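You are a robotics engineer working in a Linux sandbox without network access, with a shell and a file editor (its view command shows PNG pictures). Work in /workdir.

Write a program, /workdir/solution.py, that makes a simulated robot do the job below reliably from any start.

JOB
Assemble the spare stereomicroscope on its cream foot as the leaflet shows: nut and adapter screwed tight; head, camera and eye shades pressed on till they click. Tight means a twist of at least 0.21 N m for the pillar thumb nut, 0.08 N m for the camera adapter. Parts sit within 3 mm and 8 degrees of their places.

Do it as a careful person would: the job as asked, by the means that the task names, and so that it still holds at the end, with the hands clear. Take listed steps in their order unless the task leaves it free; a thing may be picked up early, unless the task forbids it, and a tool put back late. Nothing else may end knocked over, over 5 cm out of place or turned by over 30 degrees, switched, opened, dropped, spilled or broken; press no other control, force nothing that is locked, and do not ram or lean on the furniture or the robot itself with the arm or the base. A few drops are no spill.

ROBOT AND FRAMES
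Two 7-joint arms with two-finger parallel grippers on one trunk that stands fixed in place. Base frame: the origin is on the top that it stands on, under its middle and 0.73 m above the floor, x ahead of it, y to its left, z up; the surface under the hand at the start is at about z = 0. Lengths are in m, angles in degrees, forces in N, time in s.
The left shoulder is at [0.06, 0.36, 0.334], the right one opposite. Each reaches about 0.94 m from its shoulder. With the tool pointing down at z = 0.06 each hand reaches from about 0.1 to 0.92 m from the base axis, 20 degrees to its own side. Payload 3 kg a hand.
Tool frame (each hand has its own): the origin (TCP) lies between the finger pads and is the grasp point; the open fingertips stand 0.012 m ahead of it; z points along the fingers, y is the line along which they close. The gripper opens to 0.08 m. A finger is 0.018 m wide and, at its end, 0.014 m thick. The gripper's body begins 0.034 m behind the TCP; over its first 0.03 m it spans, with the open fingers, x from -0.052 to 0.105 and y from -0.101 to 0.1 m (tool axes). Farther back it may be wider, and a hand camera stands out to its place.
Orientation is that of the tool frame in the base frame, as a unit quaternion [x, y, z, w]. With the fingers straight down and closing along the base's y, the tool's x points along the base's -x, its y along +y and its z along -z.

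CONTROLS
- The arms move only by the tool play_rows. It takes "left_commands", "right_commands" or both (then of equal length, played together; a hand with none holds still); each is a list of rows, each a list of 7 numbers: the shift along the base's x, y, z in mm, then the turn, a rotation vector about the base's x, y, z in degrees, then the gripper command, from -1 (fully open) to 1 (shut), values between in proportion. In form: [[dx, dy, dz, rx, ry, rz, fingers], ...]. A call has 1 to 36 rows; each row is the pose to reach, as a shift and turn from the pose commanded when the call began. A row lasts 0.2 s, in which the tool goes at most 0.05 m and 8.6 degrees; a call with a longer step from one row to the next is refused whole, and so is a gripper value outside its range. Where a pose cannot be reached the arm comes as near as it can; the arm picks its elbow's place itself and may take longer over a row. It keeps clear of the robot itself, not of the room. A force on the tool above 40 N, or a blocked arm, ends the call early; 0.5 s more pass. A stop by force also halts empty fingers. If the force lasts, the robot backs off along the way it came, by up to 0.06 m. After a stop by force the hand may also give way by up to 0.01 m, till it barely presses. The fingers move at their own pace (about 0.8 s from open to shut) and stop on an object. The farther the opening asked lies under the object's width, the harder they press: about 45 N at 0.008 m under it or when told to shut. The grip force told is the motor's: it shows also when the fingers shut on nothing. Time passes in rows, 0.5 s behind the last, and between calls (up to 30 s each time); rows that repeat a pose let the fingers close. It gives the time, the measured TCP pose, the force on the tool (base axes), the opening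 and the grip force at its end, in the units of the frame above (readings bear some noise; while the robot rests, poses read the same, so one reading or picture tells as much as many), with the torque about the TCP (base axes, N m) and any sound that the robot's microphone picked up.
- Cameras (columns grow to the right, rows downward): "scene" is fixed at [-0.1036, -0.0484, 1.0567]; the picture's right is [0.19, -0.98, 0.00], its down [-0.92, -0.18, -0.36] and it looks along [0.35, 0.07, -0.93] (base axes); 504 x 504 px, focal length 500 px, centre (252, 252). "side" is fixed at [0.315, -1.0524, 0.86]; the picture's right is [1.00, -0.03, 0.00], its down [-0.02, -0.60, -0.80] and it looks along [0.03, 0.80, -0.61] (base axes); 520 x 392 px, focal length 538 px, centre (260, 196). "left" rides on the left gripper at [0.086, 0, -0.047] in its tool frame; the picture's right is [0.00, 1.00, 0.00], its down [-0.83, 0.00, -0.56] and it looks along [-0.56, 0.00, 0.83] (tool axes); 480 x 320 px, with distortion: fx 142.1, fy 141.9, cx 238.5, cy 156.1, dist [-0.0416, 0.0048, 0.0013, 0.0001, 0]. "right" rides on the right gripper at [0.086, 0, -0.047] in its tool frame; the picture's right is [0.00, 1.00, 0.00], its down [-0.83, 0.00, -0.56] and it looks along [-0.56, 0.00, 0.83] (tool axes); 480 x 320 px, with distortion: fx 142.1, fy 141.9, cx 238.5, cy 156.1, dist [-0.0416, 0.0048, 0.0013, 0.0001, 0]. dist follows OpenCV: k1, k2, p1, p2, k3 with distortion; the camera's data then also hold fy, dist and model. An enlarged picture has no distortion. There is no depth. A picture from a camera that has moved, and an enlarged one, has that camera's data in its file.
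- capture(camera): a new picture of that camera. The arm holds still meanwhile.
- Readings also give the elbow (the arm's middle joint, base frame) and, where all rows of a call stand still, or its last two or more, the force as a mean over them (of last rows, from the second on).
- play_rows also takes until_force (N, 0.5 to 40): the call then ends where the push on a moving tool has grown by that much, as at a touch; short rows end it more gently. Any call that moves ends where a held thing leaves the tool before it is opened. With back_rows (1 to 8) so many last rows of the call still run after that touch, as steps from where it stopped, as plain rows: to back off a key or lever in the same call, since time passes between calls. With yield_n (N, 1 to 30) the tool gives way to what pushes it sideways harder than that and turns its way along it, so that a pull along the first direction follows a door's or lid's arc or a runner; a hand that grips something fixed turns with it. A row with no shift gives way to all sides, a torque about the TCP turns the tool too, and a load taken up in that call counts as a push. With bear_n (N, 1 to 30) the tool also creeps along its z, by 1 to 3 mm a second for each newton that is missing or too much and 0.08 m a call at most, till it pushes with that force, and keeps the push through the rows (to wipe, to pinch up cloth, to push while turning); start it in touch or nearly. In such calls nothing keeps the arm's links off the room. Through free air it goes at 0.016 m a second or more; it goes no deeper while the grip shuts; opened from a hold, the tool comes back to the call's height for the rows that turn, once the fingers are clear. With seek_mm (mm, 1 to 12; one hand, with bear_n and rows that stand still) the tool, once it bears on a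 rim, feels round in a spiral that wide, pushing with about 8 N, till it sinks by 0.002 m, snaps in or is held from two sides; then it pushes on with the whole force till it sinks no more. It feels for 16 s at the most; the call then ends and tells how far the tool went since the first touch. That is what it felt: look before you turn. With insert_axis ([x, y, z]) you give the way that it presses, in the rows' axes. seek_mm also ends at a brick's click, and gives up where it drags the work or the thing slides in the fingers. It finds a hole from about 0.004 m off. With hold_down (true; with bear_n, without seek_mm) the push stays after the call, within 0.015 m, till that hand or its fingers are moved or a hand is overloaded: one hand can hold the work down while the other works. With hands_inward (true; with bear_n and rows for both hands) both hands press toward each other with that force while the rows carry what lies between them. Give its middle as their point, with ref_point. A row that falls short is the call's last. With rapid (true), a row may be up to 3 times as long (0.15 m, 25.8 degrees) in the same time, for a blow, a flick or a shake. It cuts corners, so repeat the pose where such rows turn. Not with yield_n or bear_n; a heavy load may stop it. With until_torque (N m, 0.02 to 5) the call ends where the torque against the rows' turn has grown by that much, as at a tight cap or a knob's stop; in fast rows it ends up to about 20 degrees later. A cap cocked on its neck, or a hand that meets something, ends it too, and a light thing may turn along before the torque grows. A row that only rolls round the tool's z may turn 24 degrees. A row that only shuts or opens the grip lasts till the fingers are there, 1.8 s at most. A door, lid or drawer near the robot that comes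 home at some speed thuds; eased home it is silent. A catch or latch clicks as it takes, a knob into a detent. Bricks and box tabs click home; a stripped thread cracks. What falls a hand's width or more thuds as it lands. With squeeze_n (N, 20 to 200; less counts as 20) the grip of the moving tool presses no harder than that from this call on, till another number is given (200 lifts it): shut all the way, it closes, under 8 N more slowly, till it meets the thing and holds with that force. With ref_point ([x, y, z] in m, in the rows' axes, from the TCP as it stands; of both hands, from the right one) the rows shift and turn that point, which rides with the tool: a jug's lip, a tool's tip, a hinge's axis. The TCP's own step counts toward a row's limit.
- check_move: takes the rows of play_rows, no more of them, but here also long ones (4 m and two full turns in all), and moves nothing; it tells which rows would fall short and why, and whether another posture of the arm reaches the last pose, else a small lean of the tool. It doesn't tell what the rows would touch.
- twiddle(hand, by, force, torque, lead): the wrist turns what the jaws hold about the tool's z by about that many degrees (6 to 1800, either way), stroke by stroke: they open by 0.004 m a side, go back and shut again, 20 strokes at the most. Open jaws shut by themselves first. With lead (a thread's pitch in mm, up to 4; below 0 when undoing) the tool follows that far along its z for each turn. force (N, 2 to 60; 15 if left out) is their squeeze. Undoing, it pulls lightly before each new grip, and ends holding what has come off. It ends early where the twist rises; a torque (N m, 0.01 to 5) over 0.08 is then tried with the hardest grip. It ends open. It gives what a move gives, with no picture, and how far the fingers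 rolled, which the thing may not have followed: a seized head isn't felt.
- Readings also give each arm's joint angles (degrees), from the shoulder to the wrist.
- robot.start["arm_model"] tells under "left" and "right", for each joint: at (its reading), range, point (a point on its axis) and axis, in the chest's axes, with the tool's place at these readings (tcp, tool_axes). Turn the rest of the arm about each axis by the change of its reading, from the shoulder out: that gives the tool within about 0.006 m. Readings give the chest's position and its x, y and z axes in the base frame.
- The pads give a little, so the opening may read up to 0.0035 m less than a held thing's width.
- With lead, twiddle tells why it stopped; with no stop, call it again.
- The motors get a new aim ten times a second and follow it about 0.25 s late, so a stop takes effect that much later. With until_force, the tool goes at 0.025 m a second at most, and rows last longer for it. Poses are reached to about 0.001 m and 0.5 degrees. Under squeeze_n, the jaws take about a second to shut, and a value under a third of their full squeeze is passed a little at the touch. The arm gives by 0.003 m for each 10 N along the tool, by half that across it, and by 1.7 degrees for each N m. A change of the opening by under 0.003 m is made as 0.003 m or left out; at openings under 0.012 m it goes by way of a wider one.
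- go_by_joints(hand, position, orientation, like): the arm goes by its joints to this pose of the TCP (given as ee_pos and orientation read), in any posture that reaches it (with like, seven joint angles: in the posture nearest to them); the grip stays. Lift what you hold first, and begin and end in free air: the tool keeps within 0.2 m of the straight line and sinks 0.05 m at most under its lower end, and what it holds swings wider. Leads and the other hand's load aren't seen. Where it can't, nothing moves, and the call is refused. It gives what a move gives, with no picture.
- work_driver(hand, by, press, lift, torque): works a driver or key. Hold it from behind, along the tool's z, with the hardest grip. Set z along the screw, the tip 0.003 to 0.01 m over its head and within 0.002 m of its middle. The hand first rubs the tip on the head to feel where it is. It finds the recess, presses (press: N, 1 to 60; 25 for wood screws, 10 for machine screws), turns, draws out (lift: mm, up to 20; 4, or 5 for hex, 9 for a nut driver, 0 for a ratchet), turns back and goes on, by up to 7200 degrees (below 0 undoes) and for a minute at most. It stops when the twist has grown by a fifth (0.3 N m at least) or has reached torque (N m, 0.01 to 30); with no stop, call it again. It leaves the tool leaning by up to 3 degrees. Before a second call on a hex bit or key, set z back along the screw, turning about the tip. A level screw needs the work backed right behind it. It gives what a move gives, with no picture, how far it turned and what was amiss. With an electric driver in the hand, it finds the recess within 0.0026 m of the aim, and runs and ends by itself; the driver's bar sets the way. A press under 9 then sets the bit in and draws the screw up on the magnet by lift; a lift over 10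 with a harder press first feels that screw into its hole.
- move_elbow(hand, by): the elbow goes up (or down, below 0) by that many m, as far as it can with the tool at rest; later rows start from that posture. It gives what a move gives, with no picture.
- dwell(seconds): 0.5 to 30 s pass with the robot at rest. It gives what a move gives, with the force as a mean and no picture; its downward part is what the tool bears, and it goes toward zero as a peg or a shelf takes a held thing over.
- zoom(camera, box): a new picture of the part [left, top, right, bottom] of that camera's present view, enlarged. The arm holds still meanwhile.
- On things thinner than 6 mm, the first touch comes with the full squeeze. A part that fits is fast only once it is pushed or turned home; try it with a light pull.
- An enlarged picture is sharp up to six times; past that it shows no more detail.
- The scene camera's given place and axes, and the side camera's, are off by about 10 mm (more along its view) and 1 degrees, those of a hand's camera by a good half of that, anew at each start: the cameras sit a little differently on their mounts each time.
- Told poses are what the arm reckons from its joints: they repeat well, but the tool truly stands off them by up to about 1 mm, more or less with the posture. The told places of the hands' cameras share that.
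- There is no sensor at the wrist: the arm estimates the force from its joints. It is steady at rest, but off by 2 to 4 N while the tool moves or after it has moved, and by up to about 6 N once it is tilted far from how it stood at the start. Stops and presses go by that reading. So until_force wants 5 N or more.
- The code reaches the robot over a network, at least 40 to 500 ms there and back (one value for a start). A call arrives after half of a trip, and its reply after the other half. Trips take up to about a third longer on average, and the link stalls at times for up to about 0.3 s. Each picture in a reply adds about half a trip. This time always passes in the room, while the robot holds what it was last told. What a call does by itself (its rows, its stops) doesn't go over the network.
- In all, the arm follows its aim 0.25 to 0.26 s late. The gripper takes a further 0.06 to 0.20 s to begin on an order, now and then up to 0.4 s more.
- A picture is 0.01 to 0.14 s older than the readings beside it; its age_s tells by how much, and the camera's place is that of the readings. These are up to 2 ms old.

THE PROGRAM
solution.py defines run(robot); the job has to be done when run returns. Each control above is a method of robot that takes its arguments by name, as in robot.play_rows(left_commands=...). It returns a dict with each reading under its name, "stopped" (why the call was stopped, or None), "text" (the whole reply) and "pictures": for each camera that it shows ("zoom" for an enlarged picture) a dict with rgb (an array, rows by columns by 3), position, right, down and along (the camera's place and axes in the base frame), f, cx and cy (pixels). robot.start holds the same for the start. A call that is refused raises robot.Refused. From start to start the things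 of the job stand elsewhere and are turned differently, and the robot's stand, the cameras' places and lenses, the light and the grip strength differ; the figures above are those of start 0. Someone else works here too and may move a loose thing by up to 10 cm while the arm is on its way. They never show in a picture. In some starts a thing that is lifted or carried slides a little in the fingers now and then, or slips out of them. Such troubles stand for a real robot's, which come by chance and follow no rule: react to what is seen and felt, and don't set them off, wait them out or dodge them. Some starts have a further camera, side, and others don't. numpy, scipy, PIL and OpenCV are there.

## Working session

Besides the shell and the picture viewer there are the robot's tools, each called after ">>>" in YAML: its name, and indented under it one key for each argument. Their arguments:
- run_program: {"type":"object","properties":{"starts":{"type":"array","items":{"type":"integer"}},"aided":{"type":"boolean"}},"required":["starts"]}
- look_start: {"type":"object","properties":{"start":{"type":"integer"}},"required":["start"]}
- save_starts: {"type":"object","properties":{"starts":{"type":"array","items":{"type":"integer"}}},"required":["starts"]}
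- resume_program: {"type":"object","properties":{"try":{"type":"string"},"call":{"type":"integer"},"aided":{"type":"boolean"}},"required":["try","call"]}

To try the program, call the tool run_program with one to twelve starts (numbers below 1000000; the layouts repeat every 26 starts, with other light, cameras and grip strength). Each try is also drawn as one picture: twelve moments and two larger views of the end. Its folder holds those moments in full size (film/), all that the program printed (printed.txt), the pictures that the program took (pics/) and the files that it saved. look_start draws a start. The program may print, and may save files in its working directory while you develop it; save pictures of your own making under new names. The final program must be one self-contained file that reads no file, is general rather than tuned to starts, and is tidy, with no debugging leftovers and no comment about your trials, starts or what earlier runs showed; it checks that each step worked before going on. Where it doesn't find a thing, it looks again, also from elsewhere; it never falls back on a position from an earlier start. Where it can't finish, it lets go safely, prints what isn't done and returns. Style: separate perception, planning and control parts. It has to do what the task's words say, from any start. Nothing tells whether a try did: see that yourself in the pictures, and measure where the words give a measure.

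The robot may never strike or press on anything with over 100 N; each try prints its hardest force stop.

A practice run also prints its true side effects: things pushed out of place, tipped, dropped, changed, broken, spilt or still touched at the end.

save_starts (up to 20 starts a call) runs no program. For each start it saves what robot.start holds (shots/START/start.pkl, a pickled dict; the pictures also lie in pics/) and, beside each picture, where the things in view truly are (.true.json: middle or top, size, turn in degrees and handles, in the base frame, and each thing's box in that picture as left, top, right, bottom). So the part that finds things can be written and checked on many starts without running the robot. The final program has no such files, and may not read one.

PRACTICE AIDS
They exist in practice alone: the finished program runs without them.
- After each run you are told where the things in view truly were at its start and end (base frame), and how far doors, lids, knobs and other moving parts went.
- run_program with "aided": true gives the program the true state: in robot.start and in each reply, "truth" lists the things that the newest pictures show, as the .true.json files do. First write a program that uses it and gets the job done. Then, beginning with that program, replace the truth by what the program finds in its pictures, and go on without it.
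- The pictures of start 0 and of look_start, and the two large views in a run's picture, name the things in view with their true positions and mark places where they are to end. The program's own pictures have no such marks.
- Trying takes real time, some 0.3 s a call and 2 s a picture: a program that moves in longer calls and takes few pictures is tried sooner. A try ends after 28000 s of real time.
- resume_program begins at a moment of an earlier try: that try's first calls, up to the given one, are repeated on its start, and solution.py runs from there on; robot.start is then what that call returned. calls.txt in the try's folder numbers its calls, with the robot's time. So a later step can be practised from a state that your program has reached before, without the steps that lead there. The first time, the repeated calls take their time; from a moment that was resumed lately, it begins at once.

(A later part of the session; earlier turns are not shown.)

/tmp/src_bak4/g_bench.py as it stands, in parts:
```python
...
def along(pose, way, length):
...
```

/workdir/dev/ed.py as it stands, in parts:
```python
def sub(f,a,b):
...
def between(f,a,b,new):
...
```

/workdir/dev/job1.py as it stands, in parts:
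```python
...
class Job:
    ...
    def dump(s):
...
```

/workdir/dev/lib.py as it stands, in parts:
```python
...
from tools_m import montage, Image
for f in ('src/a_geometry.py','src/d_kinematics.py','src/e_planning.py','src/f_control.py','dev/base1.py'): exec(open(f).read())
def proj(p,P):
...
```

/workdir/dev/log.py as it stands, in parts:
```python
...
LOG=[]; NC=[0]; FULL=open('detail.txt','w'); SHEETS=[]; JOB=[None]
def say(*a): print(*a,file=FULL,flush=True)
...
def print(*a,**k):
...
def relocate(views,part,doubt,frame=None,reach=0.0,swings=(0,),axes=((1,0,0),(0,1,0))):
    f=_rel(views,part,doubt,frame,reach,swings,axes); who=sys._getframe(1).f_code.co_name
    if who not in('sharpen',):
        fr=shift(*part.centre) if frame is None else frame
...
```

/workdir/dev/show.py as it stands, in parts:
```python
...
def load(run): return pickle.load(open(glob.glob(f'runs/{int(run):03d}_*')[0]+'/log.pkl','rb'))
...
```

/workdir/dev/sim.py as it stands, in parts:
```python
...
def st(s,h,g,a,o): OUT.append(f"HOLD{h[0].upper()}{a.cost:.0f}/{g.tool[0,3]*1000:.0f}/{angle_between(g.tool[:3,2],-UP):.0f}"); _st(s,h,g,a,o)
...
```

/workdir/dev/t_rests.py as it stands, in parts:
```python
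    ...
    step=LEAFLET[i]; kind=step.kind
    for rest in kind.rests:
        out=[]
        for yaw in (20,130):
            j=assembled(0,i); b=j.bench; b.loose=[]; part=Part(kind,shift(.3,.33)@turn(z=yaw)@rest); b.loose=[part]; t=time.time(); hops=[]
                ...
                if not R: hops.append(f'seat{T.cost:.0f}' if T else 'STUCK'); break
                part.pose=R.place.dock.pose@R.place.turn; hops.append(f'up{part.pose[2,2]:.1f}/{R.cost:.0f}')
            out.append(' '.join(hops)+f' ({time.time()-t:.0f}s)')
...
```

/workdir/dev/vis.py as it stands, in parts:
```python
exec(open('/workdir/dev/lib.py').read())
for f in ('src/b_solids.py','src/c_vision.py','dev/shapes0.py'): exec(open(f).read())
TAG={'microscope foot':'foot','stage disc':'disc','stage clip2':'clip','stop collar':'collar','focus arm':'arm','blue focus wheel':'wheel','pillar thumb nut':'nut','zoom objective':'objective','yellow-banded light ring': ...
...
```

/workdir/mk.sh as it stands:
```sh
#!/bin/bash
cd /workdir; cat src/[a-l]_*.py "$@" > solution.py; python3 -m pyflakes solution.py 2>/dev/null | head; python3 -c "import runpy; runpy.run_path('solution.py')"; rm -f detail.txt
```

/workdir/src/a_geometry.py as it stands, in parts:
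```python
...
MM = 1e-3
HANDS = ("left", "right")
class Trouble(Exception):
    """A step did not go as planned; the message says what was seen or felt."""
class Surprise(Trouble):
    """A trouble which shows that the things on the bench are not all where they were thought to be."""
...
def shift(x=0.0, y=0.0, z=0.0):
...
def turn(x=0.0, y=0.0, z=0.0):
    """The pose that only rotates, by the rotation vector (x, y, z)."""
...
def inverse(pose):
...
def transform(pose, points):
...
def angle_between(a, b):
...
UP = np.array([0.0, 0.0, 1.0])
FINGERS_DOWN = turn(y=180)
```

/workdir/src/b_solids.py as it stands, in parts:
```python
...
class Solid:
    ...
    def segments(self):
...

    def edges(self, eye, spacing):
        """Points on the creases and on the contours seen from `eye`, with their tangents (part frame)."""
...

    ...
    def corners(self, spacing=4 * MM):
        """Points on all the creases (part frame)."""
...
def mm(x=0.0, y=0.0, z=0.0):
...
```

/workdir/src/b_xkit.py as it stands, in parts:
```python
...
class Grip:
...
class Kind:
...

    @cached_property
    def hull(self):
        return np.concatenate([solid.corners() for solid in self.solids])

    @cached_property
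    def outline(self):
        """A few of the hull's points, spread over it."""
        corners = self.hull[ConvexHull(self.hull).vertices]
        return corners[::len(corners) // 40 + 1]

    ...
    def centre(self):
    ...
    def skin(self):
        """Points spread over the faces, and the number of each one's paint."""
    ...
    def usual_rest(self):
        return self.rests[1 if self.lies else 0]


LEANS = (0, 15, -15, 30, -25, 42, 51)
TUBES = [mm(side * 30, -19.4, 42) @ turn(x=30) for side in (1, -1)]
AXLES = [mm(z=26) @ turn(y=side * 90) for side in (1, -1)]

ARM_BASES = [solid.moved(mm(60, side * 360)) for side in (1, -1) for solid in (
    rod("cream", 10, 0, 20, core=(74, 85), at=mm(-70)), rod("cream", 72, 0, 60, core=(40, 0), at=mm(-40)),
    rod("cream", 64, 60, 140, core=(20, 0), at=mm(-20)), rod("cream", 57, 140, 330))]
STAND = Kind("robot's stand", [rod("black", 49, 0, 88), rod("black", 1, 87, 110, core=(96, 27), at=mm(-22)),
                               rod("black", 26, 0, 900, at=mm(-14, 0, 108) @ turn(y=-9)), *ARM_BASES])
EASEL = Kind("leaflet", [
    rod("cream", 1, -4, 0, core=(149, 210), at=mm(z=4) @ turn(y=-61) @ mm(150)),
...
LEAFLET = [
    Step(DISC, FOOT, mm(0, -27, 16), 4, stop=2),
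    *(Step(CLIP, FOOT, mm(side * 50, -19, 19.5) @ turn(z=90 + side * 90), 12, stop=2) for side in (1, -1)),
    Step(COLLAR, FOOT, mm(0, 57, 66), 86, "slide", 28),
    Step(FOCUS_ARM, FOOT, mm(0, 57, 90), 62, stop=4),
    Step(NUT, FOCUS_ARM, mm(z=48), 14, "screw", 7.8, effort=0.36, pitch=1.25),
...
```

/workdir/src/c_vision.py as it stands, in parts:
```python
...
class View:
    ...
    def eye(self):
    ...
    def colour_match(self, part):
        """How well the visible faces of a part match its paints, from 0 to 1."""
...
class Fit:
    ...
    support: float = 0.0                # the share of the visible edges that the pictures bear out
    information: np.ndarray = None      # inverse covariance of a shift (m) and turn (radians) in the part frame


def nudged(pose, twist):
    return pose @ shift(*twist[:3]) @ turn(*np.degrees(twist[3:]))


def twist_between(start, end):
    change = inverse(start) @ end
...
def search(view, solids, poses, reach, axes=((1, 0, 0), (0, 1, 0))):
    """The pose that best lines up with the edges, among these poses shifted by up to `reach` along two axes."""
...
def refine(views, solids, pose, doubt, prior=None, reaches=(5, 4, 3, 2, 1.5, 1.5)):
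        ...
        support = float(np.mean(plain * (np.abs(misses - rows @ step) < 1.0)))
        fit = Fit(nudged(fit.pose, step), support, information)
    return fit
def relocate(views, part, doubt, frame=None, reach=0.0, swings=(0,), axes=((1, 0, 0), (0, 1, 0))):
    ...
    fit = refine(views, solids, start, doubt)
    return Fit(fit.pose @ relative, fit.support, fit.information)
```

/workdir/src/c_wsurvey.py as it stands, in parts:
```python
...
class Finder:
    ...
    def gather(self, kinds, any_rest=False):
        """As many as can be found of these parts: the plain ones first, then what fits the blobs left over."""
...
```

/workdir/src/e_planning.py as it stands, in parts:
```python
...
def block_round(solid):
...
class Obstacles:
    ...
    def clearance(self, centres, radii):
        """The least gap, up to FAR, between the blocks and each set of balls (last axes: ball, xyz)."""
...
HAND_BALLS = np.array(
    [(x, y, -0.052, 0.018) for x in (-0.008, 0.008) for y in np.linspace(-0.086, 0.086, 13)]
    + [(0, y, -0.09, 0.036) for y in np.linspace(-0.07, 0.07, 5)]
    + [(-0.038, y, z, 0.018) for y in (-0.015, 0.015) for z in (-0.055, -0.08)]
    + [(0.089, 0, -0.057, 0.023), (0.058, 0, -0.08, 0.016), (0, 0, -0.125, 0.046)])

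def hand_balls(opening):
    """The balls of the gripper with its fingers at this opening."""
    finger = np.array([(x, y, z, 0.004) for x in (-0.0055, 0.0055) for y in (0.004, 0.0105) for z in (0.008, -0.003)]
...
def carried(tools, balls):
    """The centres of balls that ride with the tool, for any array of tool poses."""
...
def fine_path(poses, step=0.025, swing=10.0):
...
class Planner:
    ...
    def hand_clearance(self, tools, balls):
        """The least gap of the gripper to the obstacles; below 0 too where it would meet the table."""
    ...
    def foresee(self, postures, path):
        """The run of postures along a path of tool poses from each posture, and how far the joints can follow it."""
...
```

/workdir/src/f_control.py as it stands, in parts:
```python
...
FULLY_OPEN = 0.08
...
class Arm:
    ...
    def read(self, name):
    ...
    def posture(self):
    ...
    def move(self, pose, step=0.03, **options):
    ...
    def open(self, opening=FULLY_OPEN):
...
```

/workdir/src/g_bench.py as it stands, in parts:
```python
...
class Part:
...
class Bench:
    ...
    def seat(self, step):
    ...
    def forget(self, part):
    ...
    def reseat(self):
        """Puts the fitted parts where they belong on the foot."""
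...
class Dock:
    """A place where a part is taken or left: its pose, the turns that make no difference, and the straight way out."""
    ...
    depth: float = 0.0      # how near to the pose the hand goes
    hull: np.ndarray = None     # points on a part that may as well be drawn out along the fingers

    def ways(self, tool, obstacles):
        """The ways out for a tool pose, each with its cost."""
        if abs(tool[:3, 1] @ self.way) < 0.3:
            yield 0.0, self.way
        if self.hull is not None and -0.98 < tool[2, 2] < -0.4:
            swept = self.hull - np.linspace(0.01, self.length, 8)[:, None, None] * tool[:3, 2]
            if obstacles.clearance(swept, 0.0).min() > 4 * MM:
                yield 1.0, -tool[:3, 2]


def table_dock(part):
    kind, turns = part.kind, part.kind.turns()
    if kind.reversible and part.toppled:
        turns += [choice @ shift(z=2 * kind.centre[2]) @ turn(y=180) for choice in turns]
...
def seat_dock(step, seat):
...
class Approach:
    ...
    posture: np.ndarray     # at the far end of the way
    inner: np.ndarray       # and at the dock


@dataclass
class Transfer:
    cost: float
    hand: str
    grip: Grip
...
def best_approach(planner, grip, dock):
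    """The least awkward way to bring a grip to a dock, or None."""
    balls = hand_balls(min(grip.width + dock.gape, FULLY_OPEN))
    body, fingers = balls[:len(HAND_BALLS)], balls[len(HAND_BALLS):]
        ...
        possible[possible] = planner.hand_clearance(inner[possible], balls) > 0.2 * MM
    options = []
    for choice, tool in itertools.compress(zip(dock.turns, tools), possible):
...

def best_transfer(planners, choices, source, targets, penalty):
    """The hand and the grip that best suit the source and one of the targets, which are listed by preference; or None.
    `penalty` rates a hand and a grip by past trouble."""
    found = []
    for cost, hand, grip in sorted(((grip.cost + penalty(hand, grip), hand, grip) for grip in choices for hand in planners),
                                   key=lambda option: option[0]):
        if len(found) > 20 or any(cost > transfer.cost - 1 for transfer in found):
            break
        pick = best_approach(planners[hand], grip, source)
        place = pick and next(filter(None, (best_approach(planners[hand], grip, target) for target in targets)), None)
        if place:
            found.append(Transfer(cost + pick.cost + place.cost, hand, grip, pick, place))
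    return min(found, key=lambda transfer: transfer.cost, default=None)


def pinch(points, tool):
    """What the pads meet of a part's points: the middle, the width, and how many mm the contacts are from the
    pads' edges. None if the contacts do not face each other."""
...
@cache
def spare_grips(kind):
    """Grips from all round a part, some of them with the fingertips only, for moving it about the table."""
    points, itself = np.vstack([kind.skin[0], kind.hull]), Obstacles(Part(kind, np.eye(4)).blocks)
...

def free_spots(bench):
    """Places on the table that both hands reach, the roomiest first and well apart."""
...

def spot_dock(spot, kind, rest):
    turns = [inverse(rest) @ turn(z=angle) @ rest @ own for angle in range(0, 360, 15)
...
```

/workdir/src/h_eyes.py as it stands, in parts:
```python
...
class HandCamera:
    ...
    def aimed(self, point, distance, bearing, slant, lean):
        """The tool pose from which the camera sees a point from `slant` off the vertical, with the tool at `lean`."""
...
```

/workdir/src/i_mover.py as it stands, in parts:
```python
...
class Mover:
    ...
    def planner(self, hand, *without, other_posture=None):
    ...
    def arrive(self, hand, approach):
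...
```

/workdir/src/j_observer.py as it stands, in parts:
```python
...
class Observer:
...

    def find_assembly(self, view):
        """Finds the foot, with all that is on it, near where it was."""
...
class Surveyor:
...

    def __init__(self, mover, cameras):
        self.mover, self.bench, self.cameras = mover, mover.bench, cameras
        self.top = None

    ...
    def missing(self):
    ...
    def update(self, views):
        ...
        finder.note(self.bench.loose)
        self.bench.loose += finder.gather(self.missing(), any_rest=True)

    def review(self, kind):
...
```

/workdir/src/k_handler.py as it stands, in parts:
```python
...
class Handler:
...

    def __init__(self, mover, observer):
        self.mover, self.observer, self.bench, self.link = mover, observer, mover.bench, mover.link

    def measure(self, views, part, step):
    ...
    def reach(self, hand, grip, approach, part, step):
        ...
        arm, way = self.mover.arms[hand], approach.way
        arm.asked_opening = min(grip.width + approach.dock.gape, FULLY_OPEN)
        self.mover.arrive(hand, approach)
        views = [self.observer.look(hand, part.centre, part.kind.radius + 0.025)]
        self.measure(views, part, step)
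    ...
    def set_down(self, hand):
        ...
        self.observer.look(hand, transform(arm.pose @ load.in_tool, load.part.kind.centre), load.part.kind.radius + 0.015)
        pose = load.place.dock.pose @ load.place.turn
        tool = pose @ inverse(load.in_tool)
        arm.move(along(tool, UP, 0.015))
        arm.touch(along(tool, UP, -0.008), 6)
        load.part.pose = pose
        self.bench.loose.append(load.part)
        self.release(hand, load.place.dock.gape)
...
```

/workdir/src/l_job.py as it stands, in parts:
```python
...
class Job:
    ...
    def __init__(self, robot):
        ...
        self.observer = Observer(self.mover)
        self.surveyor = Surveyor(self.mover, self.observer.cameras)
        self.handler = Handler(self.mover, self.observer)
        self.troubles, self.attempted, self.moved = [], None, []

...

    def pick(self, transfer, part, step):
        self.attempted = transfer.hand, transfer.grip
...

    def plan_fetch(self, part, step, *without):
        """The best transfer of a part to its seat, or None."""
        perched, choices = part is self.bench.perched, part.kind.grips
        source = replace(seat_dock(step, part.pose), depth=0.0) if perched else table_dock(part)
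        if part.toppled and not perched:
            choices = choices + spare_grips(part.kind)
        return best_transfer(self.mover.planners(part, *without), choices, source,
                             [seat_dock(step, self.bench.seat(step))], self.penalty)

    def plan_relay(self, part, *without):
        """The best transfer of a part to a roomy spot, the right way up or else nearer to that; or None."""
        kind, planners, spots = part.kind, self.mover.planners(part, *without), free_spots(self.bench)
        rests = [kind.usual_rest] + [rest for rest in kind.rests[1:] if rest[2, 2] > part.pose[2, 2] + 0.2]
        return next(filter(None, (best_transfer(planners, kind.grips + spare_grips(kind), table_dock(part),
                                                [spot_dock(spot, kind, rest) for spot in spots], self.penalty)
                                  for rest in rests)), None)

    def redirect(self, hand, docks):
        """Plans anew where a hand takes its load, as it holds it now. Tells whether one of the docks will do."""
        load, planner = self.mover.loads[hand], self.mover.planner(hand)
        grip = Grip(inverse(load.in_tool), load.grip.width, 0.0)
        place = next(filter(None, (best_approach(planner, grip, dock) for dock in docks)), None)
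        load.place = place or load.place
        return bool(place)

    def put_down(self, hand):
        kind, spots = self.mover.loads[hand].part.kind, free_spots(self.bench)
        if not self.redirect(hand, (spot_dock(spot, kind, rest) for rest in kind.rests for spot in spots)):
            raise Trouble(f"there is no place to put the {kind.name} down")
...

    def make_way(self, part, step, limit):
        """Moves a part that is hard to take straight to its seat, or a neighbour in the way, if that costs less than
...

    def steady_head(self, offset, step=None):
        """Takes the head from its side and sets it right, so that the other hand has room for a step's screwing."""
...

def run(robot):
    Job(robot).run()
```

```bash
cd /workdir; cat > /tmp/e.py <<'EOF'
exec(open('/workdir/dev/ed.py').read())
# kit: centre of mass and leanings
sub('src/b_xkit.py','''    @cached_property
    def rests(self):
        """The ways in which the part can stay on a table, with its centre over the origin; the most upright first."""
        middle = self.skin[0].mean(axis=0)
        faces = ConvexHull(self.hull - middle).equations
''','''    @cached_property
    def mass_centre(self):
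        return self.skin[0].mean(axis=0)

    @cached_property
    def rests(self):
        """The ways in which the part can stay on a table, with its centre over the origin; the most upright first."""
        faces = ConvexHull(self.hull - self.mass_centre).equations
''')
sub('src/b_xkit.py','''        return self.rests[1 if self.lies else 0]
''','''        return self.rests[1 if self.lies else 0]

    def leanings(self, rest):
        """A rest, and the poses tilted over each side of it from which the part surely falls back to it."""
        poses, hull = [rest], transform(rest, self.hull)
        for axis in np.vstack([np.eye(3)[:2], -np.eye(3)[:2]]):
            tilts = [turn(*axis * angle) for angle in range(0, 56, 2)]
            heights = [transform(t @ rest, self.mass_centre)[2] - transform(t, hull)[:, 2].min() for t in tilts]
            safe = int(0.6 * np.append(np.diff(heights) > 0, False).argmin())
            pivot = hull[transform(tilts[safe], hull)[:, 2].argmin()]
            poses += [shift(*pivot[:2]) @ tilts[safe] @ shift(*-pivot) @ rest] if safe > 3 else []
        return poses
''')
sub('src/e_planning.py','''def hand_balls(opening):''','''@cache
def hand_balls(opening):''')
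sub('src/g_bench.py','''    hull: np.ndarray = None     # points on a part that may as well be drawn out along the fingers
''','''    hull: np.ndarray = None     # points on a part that may as well be drawn out along the fingers
    fall: np.ndarray = None     # how a part that is left on the table settles, in its own frame

    @cached_property
    def poses(self):
        return self.pose @ np.array(self.turns)

    def opening(self, grip):
        return min(grip.width + self.gape, FULLY_OPEN)

    def over_table(self, grip):
        """For each of the turns, whether a hand with this grip comes from above and stays off the table."""
        tools, balls = along(self.poses @ grip.tool, self.way, self.depth), hand_balls(self.opening(grip))
        return (tools[:, 2, 2] < 0.3) & ((tools[:, 2, :3] @ balls[:, :3].T + tools[:, 2, 3:] - balls[:, 3]).min(axis=1) > MM)
''')
between('src/g_bench.py','''    balls = hand_balls(min(grip.width + dock.gape, FULLY_OPEN))''','''    options = []''','''    balls = hand_balls(dock.opening(grip))
    body, fingers = balls[:len(HAND_BALLS)], balls[len(HAND_BALLS):]
    tools, possible = dock.poses @ grip.tool, dock.over_table(grip)
    if possible.any():
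        possible[possible] = planner.hand_clearance(along(tools[possible], dock.way, dock.depth), balls) > 0.2 * MM
''')
between('src/g_bench.py','''def best_transfer(''','''def pinch(''','''def best_transfer(planners, choices, source, targets, penalty):
    """The hand and the grip that best suit the source and one of the targets; or None. The targets differ only in
    place and are listed by preference. `penalty` rates a hand and a grip by past trouble."""
    found = []
    choices = [grip for grip in choices if all(dock.over_table(grip).any() for dock in (source, *targets[:1]))]
    for cost, hand, grip in sorted(((grip.cost + penalty(hand, grip), hand, grip) for grip in choices for hand in planners),
                                   key=lambda option: option[0]):
        if len(found) > 20 or any(cost > transfer.cost - 1 for transfer in found):
            break
        pick = best_approach(planners[hand], grip, source)
        place = pick and next(filter(None, (best_approach(planners[hand], grip, target) for target in targets)), None)
        if place:
            found.append(Transfer(cost + pick.cost + place.cost, hand, grip, pick, place))
    return min(found, key=lambda transfer: transfer.cost, default=None)


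''')
between('src/g_bench.py','''@cache
def spare_grips''','''def free_spots''','''def grip_bodies(kind):
    """What a part can be held by: a frame whose y is a way to close the fingers on it, and its points."""
    if not kind.period:
        return [(shift(*kind.centre) @ face, np.vstack([kind.skin[0], kind.hull])) for face in (np.eye(4), turn(x=90))]
    faces = [turn(z=angle) for angle in range(0, int(kind.period), 90)] + [turn(x=90), turn(x=-90)]
    return [(block_round(solid).pose @ face, np.vstack([solid.skin(2 * MM), solid.corners()]))
            for solid in kind.solids if solid.top - solid.bottom > 0.014 for face in faces]


@cache
def spare_grips(kind):
    """Grips from all round a part, some of them with the fingertips only, for one that does not stand as it should."""
    itself, found = Obstacles(Part(kind, np.eye(4)).blocks), []
    for (frame, points), pitch in itertools.product(grip_bodies(kind), range(-180, 180, 10)):
        for back, aside in itertools.product(range(0, 36, 5), (0, -6, 6, -12, 12)):
            tool = frame @ turn(y=pitch) @ mm(aside, 0, back) @ FINGERS_DOWN
            middle, width, inset = pinch(points, tool) or (0, 0, 0)
            tool, width = tool @ shift(y=middle), round(width, 4)
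            if 0.012 < width < 0.064 and all(itself.clearance(carried(tool, balls), balls[:, 3]) > room for balls, room in (
                    (hand_balls(width + 14 * MM), 2.5 * MM), (hand_balls(width + 4 * MM), MM))):
                found.append(Grip(tool, width, 11 - min(inset, 7) + np.linalg.norm(tool[:3, 3] - kind.mass_centre) / 0.012))
    return found


''')
between('src/g_bench.py','''def spot_dock(''',None,'''def spot_docks(spots, kind, rest):
    """For each way to leave a part so that it settles in a rest, the docks at these spots."""
    for twin in kind.turns(180) if rest[2, 2] < 0.9 else [np.eye(4)]:
        for pose in kind.leanings(rest @ twin):
            turns = [inverse(pose) @ turn(z=angle) @ pose for angle in range(0, 360, 15)]
            yield [Dock(shift(*spot) @ pose, turns, UP, 0.1, 14 * MM, fall=inverse(pose) @ rest @ twin) for spot in spots]
''')
sub('src/g_bench.py','''    inner: np.ndarray       # and at the dock
''','''    inner: np.ndarray       # and at the dock

    @property
    def landing(self):
        """Where a part that is left on the table comes to rest."""
        return self.dock.pose @ self.turn @ self.dock.fall
''')
sub('src/k_handler.py','''        arm.asked_opening = min(grip.width + approach.dock.gape, FULLY_OPEN)
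        self.mover.arrive(hand, approach)
        views''','''        arm.asked_opening = approach.dock.opening(grip)
        self.mover.arrive(hand, approach)
        views''')
sub('src/k_handler.py','''        arm.asked_opening = min(grip.width + approach.dock.gape, FULLY_OPEN)
''','''        arm.asked_opening = approach.dock.opening(grip)
''')
sub('src/k_handler.py','''        pose = load.place.dock.pose @ load.place.turn
        tool = pose @ inverse(load.in_tool)
''','''        tool = load.place.dock.pose @ load.place.turn @ inverse(load.in_tool)
''')
sub('src/k_handler.py','''load.part.pose = pose
''','''load.part.pose = load.place.landing
''')
between('src/l_job.py','''    def plan_fetch(''','''    def redirect''','''    def plan_fetch(self, part, step, *without):
        """The best transfer of a part to its seat, or None. A part to be pressed has to be held near its axis."""
        perched, choices = part is self.bench.perched, part.kind.grips
        source = replace(seat_dock(step, part.pose), depth=0.0) if perched else table_dock(part)
        if part.toppled and not perched:
            choices = choices + [grip for grip in spare_grips(part.kind)
                                 if step.action != "press" or np.hypot(*grip.tool[:2, 3]) < 0.016]
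        return best_transfer(self.mover.planners(part, *without), choices, source,
                             [seat_dock(step, self.bench.seat(step))], self.penalty)

    def plan_relay(self, part, *without):
        """The best transfer of a part to a roomy spot, the right way up or else as near to that as can be; or None."""
        kind, source, planners = part.kind, table_dock(part), self.mover.planners(part, *without)
        spots, spare = free_spots(self.bench), [grip for grip in spare_grips(kind) if source.over_table(grip).any()]
        for rest in [kind.usual_rest] + [rest for rest in kind.rests[1:] if rest[2, 2] > part.pose[2, 2] - 0.1]:
            best = None
            for targets in spot_docks(spots, kind, rest):
                transfer = best_transfer(planners, kind.grips + spare, source, targets, self.penalty)
                if transfer and (not best or transfer.cost < best.cost - 2):
                    best = transfer
                if best and best.cost < self.AWKWARD:
                    break
            if best:
                return best
        return None

''')
sub('src/l_job.py','''(spot_dock(spot, kind, rest) for rest in kind.rests for spot in spots)''','''(dock for rest in kind.rests for docks in spot_docks(spots, kind, rest) for dock in docks)''')
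sub('dev/t_rests.py','part.pose=R.place.dock.pose@R.place.turn;','part.pose=R.place.landing; hops.append(f"tilt{angle_between(R.place.dock.fall[2,:3],UP):.0f}");')
sub('dev/t_rests.py','''    for rest in kind.rests:''','''    t=time.time(); print(kind.name,len(spare_grips(kind)),round(time.time()-t,1))
    for rest in kind.rests[1:]:''')
sub('dev/t_rests.py','for yaw in (20,130):','for yaw in (20,):')
EOF
python3 /tmp/e.py; ./mk.sh; cat dev/show.py | head -5; export OMP_NUM_THREADS=1 OPENBLAS_NUM_THREADS=1; (timeout 500 python3 dev/t_rests.py 1 4 5 6 > /tmp/a.txt 2>&1 &  timeout 500 python3 dev/t_rests.py 11 8 16 14 > /tmp/b.txt 2>&1; wait); cat /tmp/a.txt /tmp/b.txt
```

```text
import sys,os,pickle,glob; sys.path.insert(0,'/workdir'); os.chdir('/workdir')
from tools_m import montage, Image
for f in sorted(glob.glob('src/[a-l]_*.py')): exec(open(f).read())
np.set_printoptions(suppress=True,linewidth=220,precision=2)
KN={k.name:k for k in list(globals().values()) if isinstance(k,Kind)}
stage clip 2662 0.7
stage clip [-0.15  0.99  0.  ] ['tilt26 up1.0/10 seat1 (0s)']
stage clip [-0.15 -0.99  0.  ] ['tilt0 up0.0/5 tilt26 up1.0/11 seat1 (1s)']
stage clip [1. 0. 0.] ['tilt32 up1.0/7 seat1 (0s)']
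stage clip [-0.32  0.56 -0.76] ['STUCK (0s)']
stage clip [-0.32 -0.56 -0.76] ['STUCK (0s)']
stage clip [-0.35  0.   -0.94] ['tilt26 up-0.8/5 STUCK (2s)']
focus arm 4996 5.5
focus arm [0.8  0.05 0.6 ] ['seat9 (2s)']
focus arm [-0.8   0.05  0.6 ] ['seat1 (0s)']
focus arm [-0. -1.  0.] ['seat9 (1s)']
focus arm [-0.51 -0.86  0.  ] ['seat4 (0s)']
focus arm [ 0.51 -0.86 -0.  ] ['tilt32 up1.0/11 seat1 (16s)']
focus arm [-0.    0.14 -0.99] ['tilt26 up0.6/8 seat1 (1s)']
pillar thumb nut 1610 0.3
pillar thumb nut [1. 0. 0.] ['seat7 (13s)']
pillar thumb nut [-0.  0. -1.] ['tilt0 up0.0/9 seat7 (5s)']
focus wheel 1784 0.4
focus wheel [1. 0. 0.] ['seat7 (16s)']
focus wheel [-0.  0. -1.] ['tilt0 up0.0/7 seat6 (44s)']
binocular head 3440 3.2
binocular head [-0.    0.96  0.29] ['tilt0 up1.0/8 seat0 (0s)']
binocular head [-0. -1.  0.] ['tilt26 up1.0/10 seat2 (15s)']
binocular head [1. 0. 0.] ['seat6 (0s)']
binocular head [-1.  0.  0.] ['seat7 (1s)']
binocular head [-0.   -0.86 -0.52] ['tilt26 up1.0/12 seat1 (11s)']
binocular head [-0.    0.5  -0.87] ['tilt0 up0.0/7 seat6 (2s)']
binocular head [-0.   -0.41 -0.91] ['tilt8 up0.0/10 tilt26 up1.0/8 seat0 (18s)']
light ring 1450 0.6
light ring [0.98 0.   0.19] ['seat5 (0s)']
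light ring [-0.  0. -1.] ['tilt24 up0.2/5 seat7 (3s)']
eye shade 1208 0.3
eye shade [0.99 0.   0.14] ['seat6 (1s)']
eye shade [-0.  0. -1.] ['tilt20 up0.1/11 seat5 (1s)']
eyepiece 1530 0.5
eyepiece [ 1.    0.   -0.01] ['seat6 (2s)']
eyepiece [-0.  0. -1.] ['tilt0 up-0.0/7 seat5 (7s)']
```

```bash
cd /workdir; cat > /tmp/e.py <<'EOF'
exec(open('/workdir/dev/ed.py').read())
sub('src/b_solids.py','''    def edges(self, eye, spacing):''','''    @property
    def volume(self):
        return sum((np.pi * r ** 2 + 4 * r * self.core.sum() + 4 * self.core.prod()) * (z1 - z0)
                   for (r0, z0), (r1, z1) in self.segments() for r in [(r0 + r1) / 2] if r > 0)

    def edges(self, eye, spacing):''')
sub('src/b_xkit.py','''        return self.skin[0].mean(axis=0)
''','''        return np.average([solid.skin(self.grain).mean(axis=0) for solid in self.solids], axis=0,
                          weights=[solid.volume for solid in self.solids])
''')
between('src/l_job.py','''    def make_way(''','''    def steady_head''','''    def next_move(self, part, step, *without):
        """The transfer that best takes a part toward its seat, straight or by way of the table, and the whole cost."""
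        straight = self.plan_fetch(part, step, *without)
        options = [(straight.cost if straight else np.inf, straight)]
        relay = options[0][0] > self.AWKWARD and self.plan_relay(part, *without)
        if relay:
            after = self.plan_fetch(Part(part.kind, relay.place.landing), step, part, *without)
            if after or part.toppled:
                options.append((relay.cost + (after.cost if after else 25) + 15 * self.relayed.count(part), relay))
        return min(options, key=lambda option: option[0])

    def in_the_way(self, part, step, limit):
        """The loose parts without which a part would get toward its seat for less than `limit`, the worst first."""
        others = [other for other in self.bench.loose if other is not part]
        cost, transfer = self.next_move(part, step, *others)
        if cost >= limit:
            return []
        hindrances = {}
        for other in others:
            planner = self.mover.planner(transfer.hand, part, *(rest for rest in others if rest is not other))
            hindered = best_transfer({transfer.hand: planner}, [transfer.grip], transfer.pick.dock, [transfer.place.dock],
                                     self.penalty)
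            hindrances[other] = hindered.cost - transfer.cost if hindered else np.inf
        return sorted((other for other in others if hindrances[other] > 2), key=hindrances.get, reverse=True)

    def choose(self, step):
        """The part to move next for this step, and its transfer."""
        self.bench.reseat()
        parts = [self.bench.perched] if self.bench.perched else [p for p in self.bench.loose if p.kind is step.kind]
        cost, transfer, part = min(((*self.next_move(part, step), part) for part in sorted(parts, key=lambda p: p.toppled)),
                                   key=lambda option: option[0])
        for hindered in parts if cost > self.AWKWARD + 4 else ():
            for other in self.in_the_way(hindered, step, cost - 8):
                relay = self.relayed.count(other) < 2 and self.plan_relay(other)
                if relay and relay.cost < cost - 4:
                    return other, relay
        if not transfer:
            raise Trouble(f"no hand can bring the {step.kind.name} to its seat")
        return part, transfer

    def fetch(self, step):
        """Takes a part for this step with a hand that can bring it to its seat, after any moves that this needs."""
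        if step.kind in self.surveyor.missing() and not any(part.kind is step.kind for part in self.bench.loose):
            self.surveyor.review(step.kind)
        for _ in range(8):
            part, transfer = self.choose(step)
            self.attempted = transfer.hand, transfer.grip
            self.handler.pick(transfer, part, step)
            if transfer.place.dock.fall is None:
                return
            self.relayed.append(part)
            self.handler.set_down(transfer.hand)
        raise Trouble(f"the {step.kind.name} gets no nearer to its seat")

''')
between('src/l_job.py','''    def pick(self, transfer, part, step):''','''    def plan_fetch''','')
s=open('src/l_job.py').read().replace('self.moved','self.relayed'); open('src/l_job.py','w').write(s)
EOF
python3 /tmp/e.py; ./mk.sh; cat > dev/t_x.py <<'EOF'
exec(open('/workdir/dev/st.py').read())
for k in dict.fromkeys(s.kind for s in LEAFLET): print(k.name,(k.mass_centre*1000).round(1),[tuple(r[2,:3].round(2).tolist()) for r in k.rests[1:]])
EOF
export OMP_NUM_THREADS=1 OPENBLAS_NUM_THREADS=1; python3 dev/t_x.py; timeout 300 python3 dev/t_rests.py 1 4
```

```text
stage disc [-0.   0.   4.4] [(1.0, 0.0, 0.0)]
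stage clip [1.  0.  8.6] [(-0.0, 1.0, 0.0), (-0.0, -1.0, 0.0), (0.5, 0.87, 0.0), (0.5, -0.87, 0.0), (0.87, 0.5, 0.0), (0.87, -0.5, 0.0), (1.0, 0.0, 0.0), (-0.32, 0.56, -0.76), (-0.32, -0.56, -0.76), (-0.0, 0.0, -1.0)]
stop collar [-0.  -0.  11.9] [(-0.0, 1.0, 0.0), (1.0, 0.0, 0.0)]
focus arm [ -0.  -18.1  24.1] [(-0.8, 0.05, 0.6), (0.8, 0.05, 0.6), (-0.0, -1.0, 0.0), (-0.51, -0.86, -0.0), (0.51, -0.86, 0.0), (-0.0, 0.14, -0.99)]
pillar thumb nut [-0.   0.   9.4] [(1.0, 0.0, 0.0), (-0.0, 0.0, -1.0)]
focus wheel [-0.  -0.   9.7] [(1.0, 0.0, 0.0), (-0.0, 0.0, -1.0)]
light ring [-0. -0. 19.] [(0.98, 0.0, 0.19), (-0.0, 0.0, -1.0)]
zoom objective [-0.   0.  46.2] [(1.0, 0.0, 0.0), (-0.0, 0.0, -1.0)]
zoom ring [-0.   0.   9.9] [(1.0, 0.0, 0.0)]
binocular head [-0.  -1.2 27.1] [(-0.0, 0.96, 0.29), (-0.0, -1.0, 0.0), (-1.0, 0.0, 0.0), (1.0, 0.0, 0.0), (-0.0, -0.86, -0.52), (-0.0, 0.5, -0.87), (-0.0, -0.41, -0.91)]
camera adapter [-0.  -0.  18.8] [(1.0, 0.0, 0.0), (-0.0, 0.0, -1.0)]
camera [-0.  -0.  18.7] [(1.0, 0.0, 0.0), (-0.0, 0.0, -1.0)]
eyepiece [-0.  -0.  27.1] [(1.0, 0.0, -0.01), (-0.0, 0.0, -1.0)]
eye shade [-0.  -0.   8.5] [(0.99, 0.0, 0.14), (-0.0, 0.0, -1.0)]
stage clip 2662 0.8
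stage clip [-0.  1.  0.] ['tilt26 up1.0/8 seat1 (0s)']
stage clip [-0. -1.  0.] ['tilt26 up1.0/12 seat1 (0s)']
stage clip [0.5  0.87 0.  ] ['tilt0 up0.0/5 tilt26 up1.0/8 seat1 (1s)']
stage clip [ 0.5  -0.87  0.  ] ['tilt0 up0.0/5 tilt26 up1.0/10 seat1 (1s)']
stage clip [0.87 0.5  0.  ] ['tilt0 up0.0/10 tilt26 up1.0/8 seat1 (2s)']
stage clip [ 0.87 -0.5   0.  ] ['tilt0 up0.0/5 tilt26 up1.0/10 seat1 (1s)']
stage clip [1. 0. 0.] ['tilt28 up1.0/7 seat1 (0s)']
stage clip [-0.32  0.56 -0.76] ['STUCK (0s)']
stage clip [-0.32 -0.56 -0.76] ['STUCK (0s)']
stage clip [-0.  0. -1.] ['tilt22 up-0.0/9 tilt0 up0.0/5 tilt26 up1.0/7 (1s)']
focus arm 4996 6.0
focus arm [-0.8   0.05  0.6 ] ['seat1 (0s)']
focus arm [0.8  0.05 0.6 ] ['seat9 (3s)']
focus arm [-0. -1.  0.] ['seat9 (1s)']
focus arm [-0.51 -0.86 -0.  ] ['seat4 (0s)']
focus arm [ 0.51 -0.86  0.  ] ['tilt32 up1.0/11 seat1 (17s)']
focus arm [-0.    0.14 -0.99] ['tilt26 up0.6/12 seat3 (2s)']
```

```bash
cd /workdir; cat > /tmp/e.py <<'EOF'
exec(open('/workdir/dev/ed.py').read())
sub('src/c_vision.py','''    information: np.ndarray = None      # inverse covariance of a shift (m) and turn (radians) in the part frame
''','''    information: np.ndarray = None      # inverse covariance of a shift (m) and turn (radians) in the part frame
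    count: int = 0                      # of the points tried on those edges

    @property
    def evidence(self):
        """Rates fits of different shapes: an edge that is seen counts far more than one that is not."""
        return self.count * (self.support - 0.2)
''')
sub('src/c_vision.py','''fit = Fit(nudged(fit.pose, step), support, information)''','''fit = Fit(nudged(fit.pose, step), support, information, len(misses))''')
sub('src/c_vision.py','''    return Fit(fit.pose @ relative, fit.support, fit.information)''','''    return replace(fit, pose=fit.pose @ relative)


def identify(views, kind, spot, reach):
    """The fit of a part that rests on the table, on any of its sides, within reach of a spot."""
    def merit(fit):
        return fit.evidence * np.mean([view.colour_match(Part(kind, fit.pose)) for view in views])

    fits = []
    for rest in kind.rests:
        period = kind.period if abs(rest[2, 2]) > 0.99 else 360
        poses = [shift(*spot) @ turn(z=angle) @ rest for angle in np.arange(0, period or 1, 10)]
        for view, sector in itertools.product(views, np.array_split(poses, len(poses) // 12 + 1)):
            fits.append(search(view, kind.solids, sector, reach))
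    fits = [relocate(views, Part(kind, fit.pose), (4, 4, 0.3, 0.1, 0.1, 6)) for fit in fits]
    best = max(fits, key=merit)
    leaning = relocate(views, Part(kind, best.pose), (3, 3, 2, 6, 6, 4))
    leaning = relocate(views, Part(kind, leaning.pose), (3, 3, 2, 6, 6, 4))
    return leaning if merit(leaning) > 1.2 * merit(best) else best''')
sub('src/j_observer.py','''    def find_assembly(self, view):''','''    def examine(self, part):
        """Goes round a part that has turned up in a new place, to tell how it rests. Forgets it if it is not there."""
        views, distance = [], 0.12 + 1.3 * part.kind.radius
        hands = [hand for hand in HANDS[::1 if part.centre[1] > 0 else -1] if not self.mover.loads[hand]]
        for hand in hands:
            for bearing in (-120, 0, 120) if len(views) < 2 else ():
                if self.mover.visit(hand, [self.cameras[hand].aimed(part.centre, distance + more, bearing + aside, *tilts)
                                           for more, tilts in ((0, (45, 12)), (0.06, (30, 0))) for aside in (0, -25, 25)]):
                    views.append(self.look(hand, part.centre, part.kind.radius + 0.025))
        if views:
            fit = identify(self.among_others(views, [part]), part.kind, part.centre[:2], 0.012)
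            part.pose = fit.pose
            if fit.support < self.LEAST_SUPPORT:
                self.bench.forget(part)

    def find_assembly(self, view):''')
sub('src/j_observer.py','''    def __init__(self, mover, cameras):
        self.mover, self.bench, self.cameras = mover, mover.bench, cameras
''','''    def __init__(self, mover, observer):
        self.mover, self.bench, self.observer, self.cameras = mover, mover.bench, observer, observer.cameras
''')
sub('src/j_observer.py','''        self.bench.loose += finder.gather(self.missing(), any_rest=True)
''','''        found = finder.gather(self.missing(), any_rest=True)
        self.bench.loose += found
        for part in found:
            self.observer.examine(part)
''')
sub('src/l_job.py','Surveyor(self.mover, self.observer.cameras)','Surveyor(self.mover, self.observer)')
sub('dev/log.py',"if who not in('sharpen',):","if who not in('sharpen','identify','<listcomp>') and (who!='confirms' or f.support<.3):")
sub('dev/log.py','''def run(robot):''','''_id=identify; EXAMS=[]
def identify(views,kind,spot,reach):
    f=_id(views,kind,spot,reach); say('  EXAM',kind.name,[v.id for v in views],'up',f.pose[2,:3].round(2),(transform(f.pose,kind.centre)*1000).round(),'sup %.2f'%f.support,'col',[round(float(v.colour_match(Part(kind,f.pose))),2) for v in views])
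    for v in views: LOG[v.id]['items'][kind.name]=f.pose
    EXAMS.append(dict(kind=kind.name,ids=[v.id for v in views],covers=[[(s.paint,s.profile/MM,s.core/MM,s.at) for s in v.cover] for v in views],spot=spot,pose=f.pose)); pickle.dump(EXAMS,open('exams.pkl','wb'))
    return f
def run(robot):''')
open('dev/drop.py','w').write('''
# development only: lets go of parts in the air, to practise finding and righting them
RNG=np.random.default_rng(int(time.time())); DROPPED=set(); P_DROP=float(%s)
_pk=Handler.pick
def pick(s,T,part,step):
    _pk(s,T,part,step); i=LEAFLET.index(step)
    if i in DROPPED or T.place.dock.fall is not None: return
    DROPPED.add(i)
    if RNG.random()>P_DROP: return
    arm=s.mover.arms[T.hand]; pl=s.mover.planner(T.hand); home=arm.aim
    for _ in range(10):
        pose=along(home,UP,-RNG.uniform(0,.05))@turn(y=RNG.uniform(-35,20))@turn(x=RNG.uniform(-8,8))
        if pl.hand_clearance(pose,s.mover.balls(T.hand))>.012 and pl.foresee(arm.posture[None],fine_path([home,pose]))[1][0]==len(fine_path([home,pose])): break
    else: pose=home
    arm.move(pose); arm.open(arm.opening+.012); s.mover.loads[T.hand]=None; arm.move(along(arm.aim,UP,.03)); raise Surprise('DROP')
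Handler.pick=pick
''' % 1.0)
EOF
python3 /tmp/e.py; ./mk.sh dev/log.py dev/drop.py; export OMP_NUM_THREADS=1 OPENBLAS_NUM_THREADS=1; cat dev/sim_all.sh; timeout 550 bash dev/sim_all.sh 2>&1 | cut -c1-330
```

```text
cd /workdir; export OMP_NUM_THREADS=1 OPENBLAS_NUM_THREADS=1; (python3 dev/sim.py ${1:-0 1 2 3 4 5 6} > /tmp/a.txt 2>&1 &  python3 dev/sim.py ${2:-7 8 9 10 11 12} > /tmp/b.txt 2>&1; wait); cat /tmp/a.txt /tmp/b.txt | uniq | cut -c1-260
0 stageR2 stageL1 stageR3 stop R3 focusL1 pillaR1 focusR2 focusL3 lightL0 zoom L2 zoom L1 binocL0 camerL5 HOLDR1/38/90 camerR1 eyepiL0 eyepiL1 eye sL1 eye sL2 resets 57 rows 2067 14 s
1 stageR6 stageR2 stageR2 stop L4 focusR2 pillaR2 focusR2 focusR2 lightL0 zoom L2 zoom L2 binocL0 camerR6 HOLDL2/-38/90 camerR3 eyepiL0 eyepiR0 eye sR1 eye sL2 resets 79 rows 2094 20 s
2 stageR1 stageL2 stageR9r stageR1 stop R4 focusL2 pillaL1 focusL2 focusL3 lightL1 zoom L2 zoom R2 binocL1 camerR6 HOLDR2/38/90 camerL0 eyepiL1 eyepiR1 eye sR1 eye sR1 resets 69 rows 2149 25 s
3 stageR1 stageR2 stageL4 stop R4 focusL1 pillaR0 focusL2 focusR9r focusL1 lightL0 zoom L2 zoom R1 binocL1 camerL4 HOLDL2/-38/90 camerL6 eyepiL1 eyepiL2 eye sR1 eye sL2 resets 79 rows 2400 30 s
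4 stageL1 stageR1 stageL1 stop R3 focusR4 pillaR5 focusL5 focusR4 lightR1 zoom L1 zoom L7 binocL2 camerL6r camerL5 HOLDR2/-38/90 camerR0 eyepiL0 eyepiL5 eye sR2 eye sR2 resets 76 rows 2413 30 s
5 stageR5 stageL1 stageL2 stop L3 focusR1 pillaR0 focusL2 focusR12r focusR3 lightL2 zoom L0 zoom R1 binocL8r binocL0 camerR4 HOLDR2/38/90 camerL0 eyepiL2 eyepiR3 eye sL0 eye sL4 resets 78 rows 2264 78 s
6 stageR1 stageR2 stageR1 stop L3 focusR1 pillaR0 focusR3 focusR5 lightL0 zoom L3 zoom R0 binocR7r binocR1 camerL8r camerL5 HOLDL2/-38/90 camerL0 eyepiL1 eyepiR0 eye sL0 eye sR0 resets 78 rows 2436 23 s
7 stageL8r stageL2 stageR5 binocR2r stageL9 stop R4 focusL1 pillaL0 focusL1 focusL4 lightL1 zoom L1 zoom L4 binocR1 camerL5 HOLDL1/-38/90 camerL0 eyepiR0 eyepiR0 eye sR1 eye sR1 resets 76 rows 2232 28 s
8 stageR4 stageL2 stageR2 stop R4 focusR1 pillaR1 focusL1 focusL3 lightR0 zoom L0 zoom L5 binocL0 camerR11r camerR3 HOLDL2/-38/90 camerL0 eyepiL0 eyepiR2 eye sL1 eye sL4 resets 71 rows 2375 27 s
9 stageR2 stageR3r stageR2 stageR10 stop R4 focusL1 pillaL1 focusR1 focusR1 lightL3 zoom L0 zoom R6 binocL1 camerL6 HOLDL1/-38/90 camerL3 eyepiL1 eyepiR2 eye sR1 eye sR0 resets 79 rows 2141 17 s
10 stageL2 stageL2 stageR2 stop R4 focusR1 pillaL0 focusR3 focusR2 lightR1 zoom L0 zoom L0 binocL1 camerR10 HOLDL4/-38/90 camerL2 eyepiL1 eyepiL4 eye sR1 eye sR4 resets 81 rows 1971 26 s
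11 stageR1 stageR3 stageR4r stageR3 stop R4 focusL1 pillaR0 focusR1 focusR3 lightR0 zoom L2 zoom L1 binocR1 camerR6 HOLDL2/-38/90 camerL1 eyepiL0 eyepiL3 eye sR1 eye sL7 resets 84 rows 2442 33 s
12 stageL2 stageR2 stageR3 stop L3 focusR2 pillaR2 focusL4 focusL2 lightR1 zoom L0 zoom L1 binocL1 camerR7 HOLDR1/38/90 camerL2 eyepiR0 eyepiR2 eye sR0 eye sR0 resets 65 rows 2137 20 s
```

>>> run_program:
  starts: [4]
  aided: true

```text
start 4: the program ran to its end; ended at 5458 s after 2480 calls; force stops 0; side effects: none; picture: runs/040_start4/film.png
truly, at the start (base frame, m): microscope foot middle [0.269, -0.023, 0.076], turned 97.0 degrees; stage disc middle [0.27, 0.142, 0.005], turned -82.0 degrees; stage clip middle [0.256, 0.215, 0.009], turned 165.0 degrees; stage clip middle [0.459, 0.098, 0.009], turned 35.0 degrees; stop collar middle [0.363, 0.211, 0.012], turned -17.0 degrees; focus arm middle [0.058, 0.146, 0.024], turned -131.0 degrees; blue focus wheel middle [0.431, -0.009, 0.01], turned 135.0 degrees; blue focus wheel middle [0.305, 0.348, 0.01], turned 147.0 degrees; yellow-banded light ring middle [0.405, -0.394, 0.018], turned -143.0 degrees; zoom objective middle [0.155, -0.168, 0.044], turned -35.0 degrees; ribbed zoom ring middle [0.192, -0.408, 0.01], turned -173.0 degrees; eyepiece middle [0.414, -0.288, 0.025], turned -59.0 degrees; eyepiece middle [0.138, -0.254, 0.025], turned -62.0 degrees; pillar thumb nut middle [0.118, 0.033, 0.01], turned 168.0 degrees; binocular head middle [0.303, -0.26, 0.035], turned -101.0 degrees; camera adapter middle [0.42, -0.08, 0.015], turned -56.0 degrees
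truly, at the end (base frame, m): microscope foot middle [0.307, 0.018, 0.076], turned 95.0 degrees; stage disc middle [0.334, 0.02, 0.021], turned 28.0 degrees; stage clip middle [0.329, -0.016, 0.029], turned 96.0 degrees; stage clip middle [0.323, 0.056, 0.029], turned -85.0 degrees; stop collar middle [0.25, 0.013, 0.078], turned 95.0 degrees; focus arm middle [0.298, 0.017, 0.114], turned 95.0 degrees; blue focus wheel middle [0.248, 0.045, 0.116], turned 5.0 degrees; blue focus wheel middle [0.253, -0.022, 0.116], turned -175.0 degrees; yellow-banded light ring middle [0.334, 0.02, 0.12], turned 8.0 degrees; zoom objective middle [0.334, 0.019, 0.138], turned 8.0 degrees; ribbed zoom ring middle [0.334, 0.019, 0.158], turned -76.0 degrees; eyepiece middle [0.362, 0.055, 0.236], turned 28.0 degrees; eyepiece middle [0.127, -0.267, 0.025], turned -57.0 degrees; pillar thumb nut middle [0.25, 0.013, 0.147], turned -148.0 degrees; binocular head middle [0.341, 0.02, 0.203], turned 101.0 degrees; camera adapter middle [0.322, 0.017, 0.229], turned 178.0 degrees
stage disc: DROP
stage clip: DROP
stage clip: the right arm was held up: right hand out of reach, approached as far as the arm can
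stop collar: DROP
focus arm: DROP
focus arm: the focus arm is not where it was
focus arm: the focus arm is not where it was
focus arm: the left arm was held up: stopped in row 6 (left hand): the held thing left the tool; the commanded pose is now the measured one
pillar thumb nut: DROP
focus wheel: DROP
focus wheel: the focus wheel is not where it was
focus wheel: the focus wheel is not where it was
focus wheel: the focus wheel is not where it was
focus wheel: the left arm was held up: stopped in row 3 (left hand): the held thing left the tool; the commanded pose is now the measured one
focus wheel: DROP
focus wheel: the left arm has no free way to its parking place
light ring: DROP
zoom objective: DROP
zoom ring: DROP
binocular head: DROP
binocular head: the microscope is not where it was
camera adapter: DROP
camera: DROP
eyepiece: DROP
eyepiece: DROP
eyepiece: the right arm was held up: right hand out of reach, approached as far as the arm can
eyepiece: the left arm was held up: left hand out of reach, approached as far as the arm can
eyepiece: the right arm was held up: right hand out of reach, approached as far as the arm can
eyepiece: the left arm was held up: left hand out of reach, approached as far as the arm can
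eyepiece: the right arm was held up: right hand out of reach, approached as far as the arm can
eyepiece: the left arm was held up: left hand out of reach, approached as far as the arm can
eyepiece: the fingers met something on their way to the eyepiece
Stopped: the eyepiece could not be fitted. Not fitted: eyepiece, eye shade, eye shade.
calls 2480 t 5457.5 cpu 892
```

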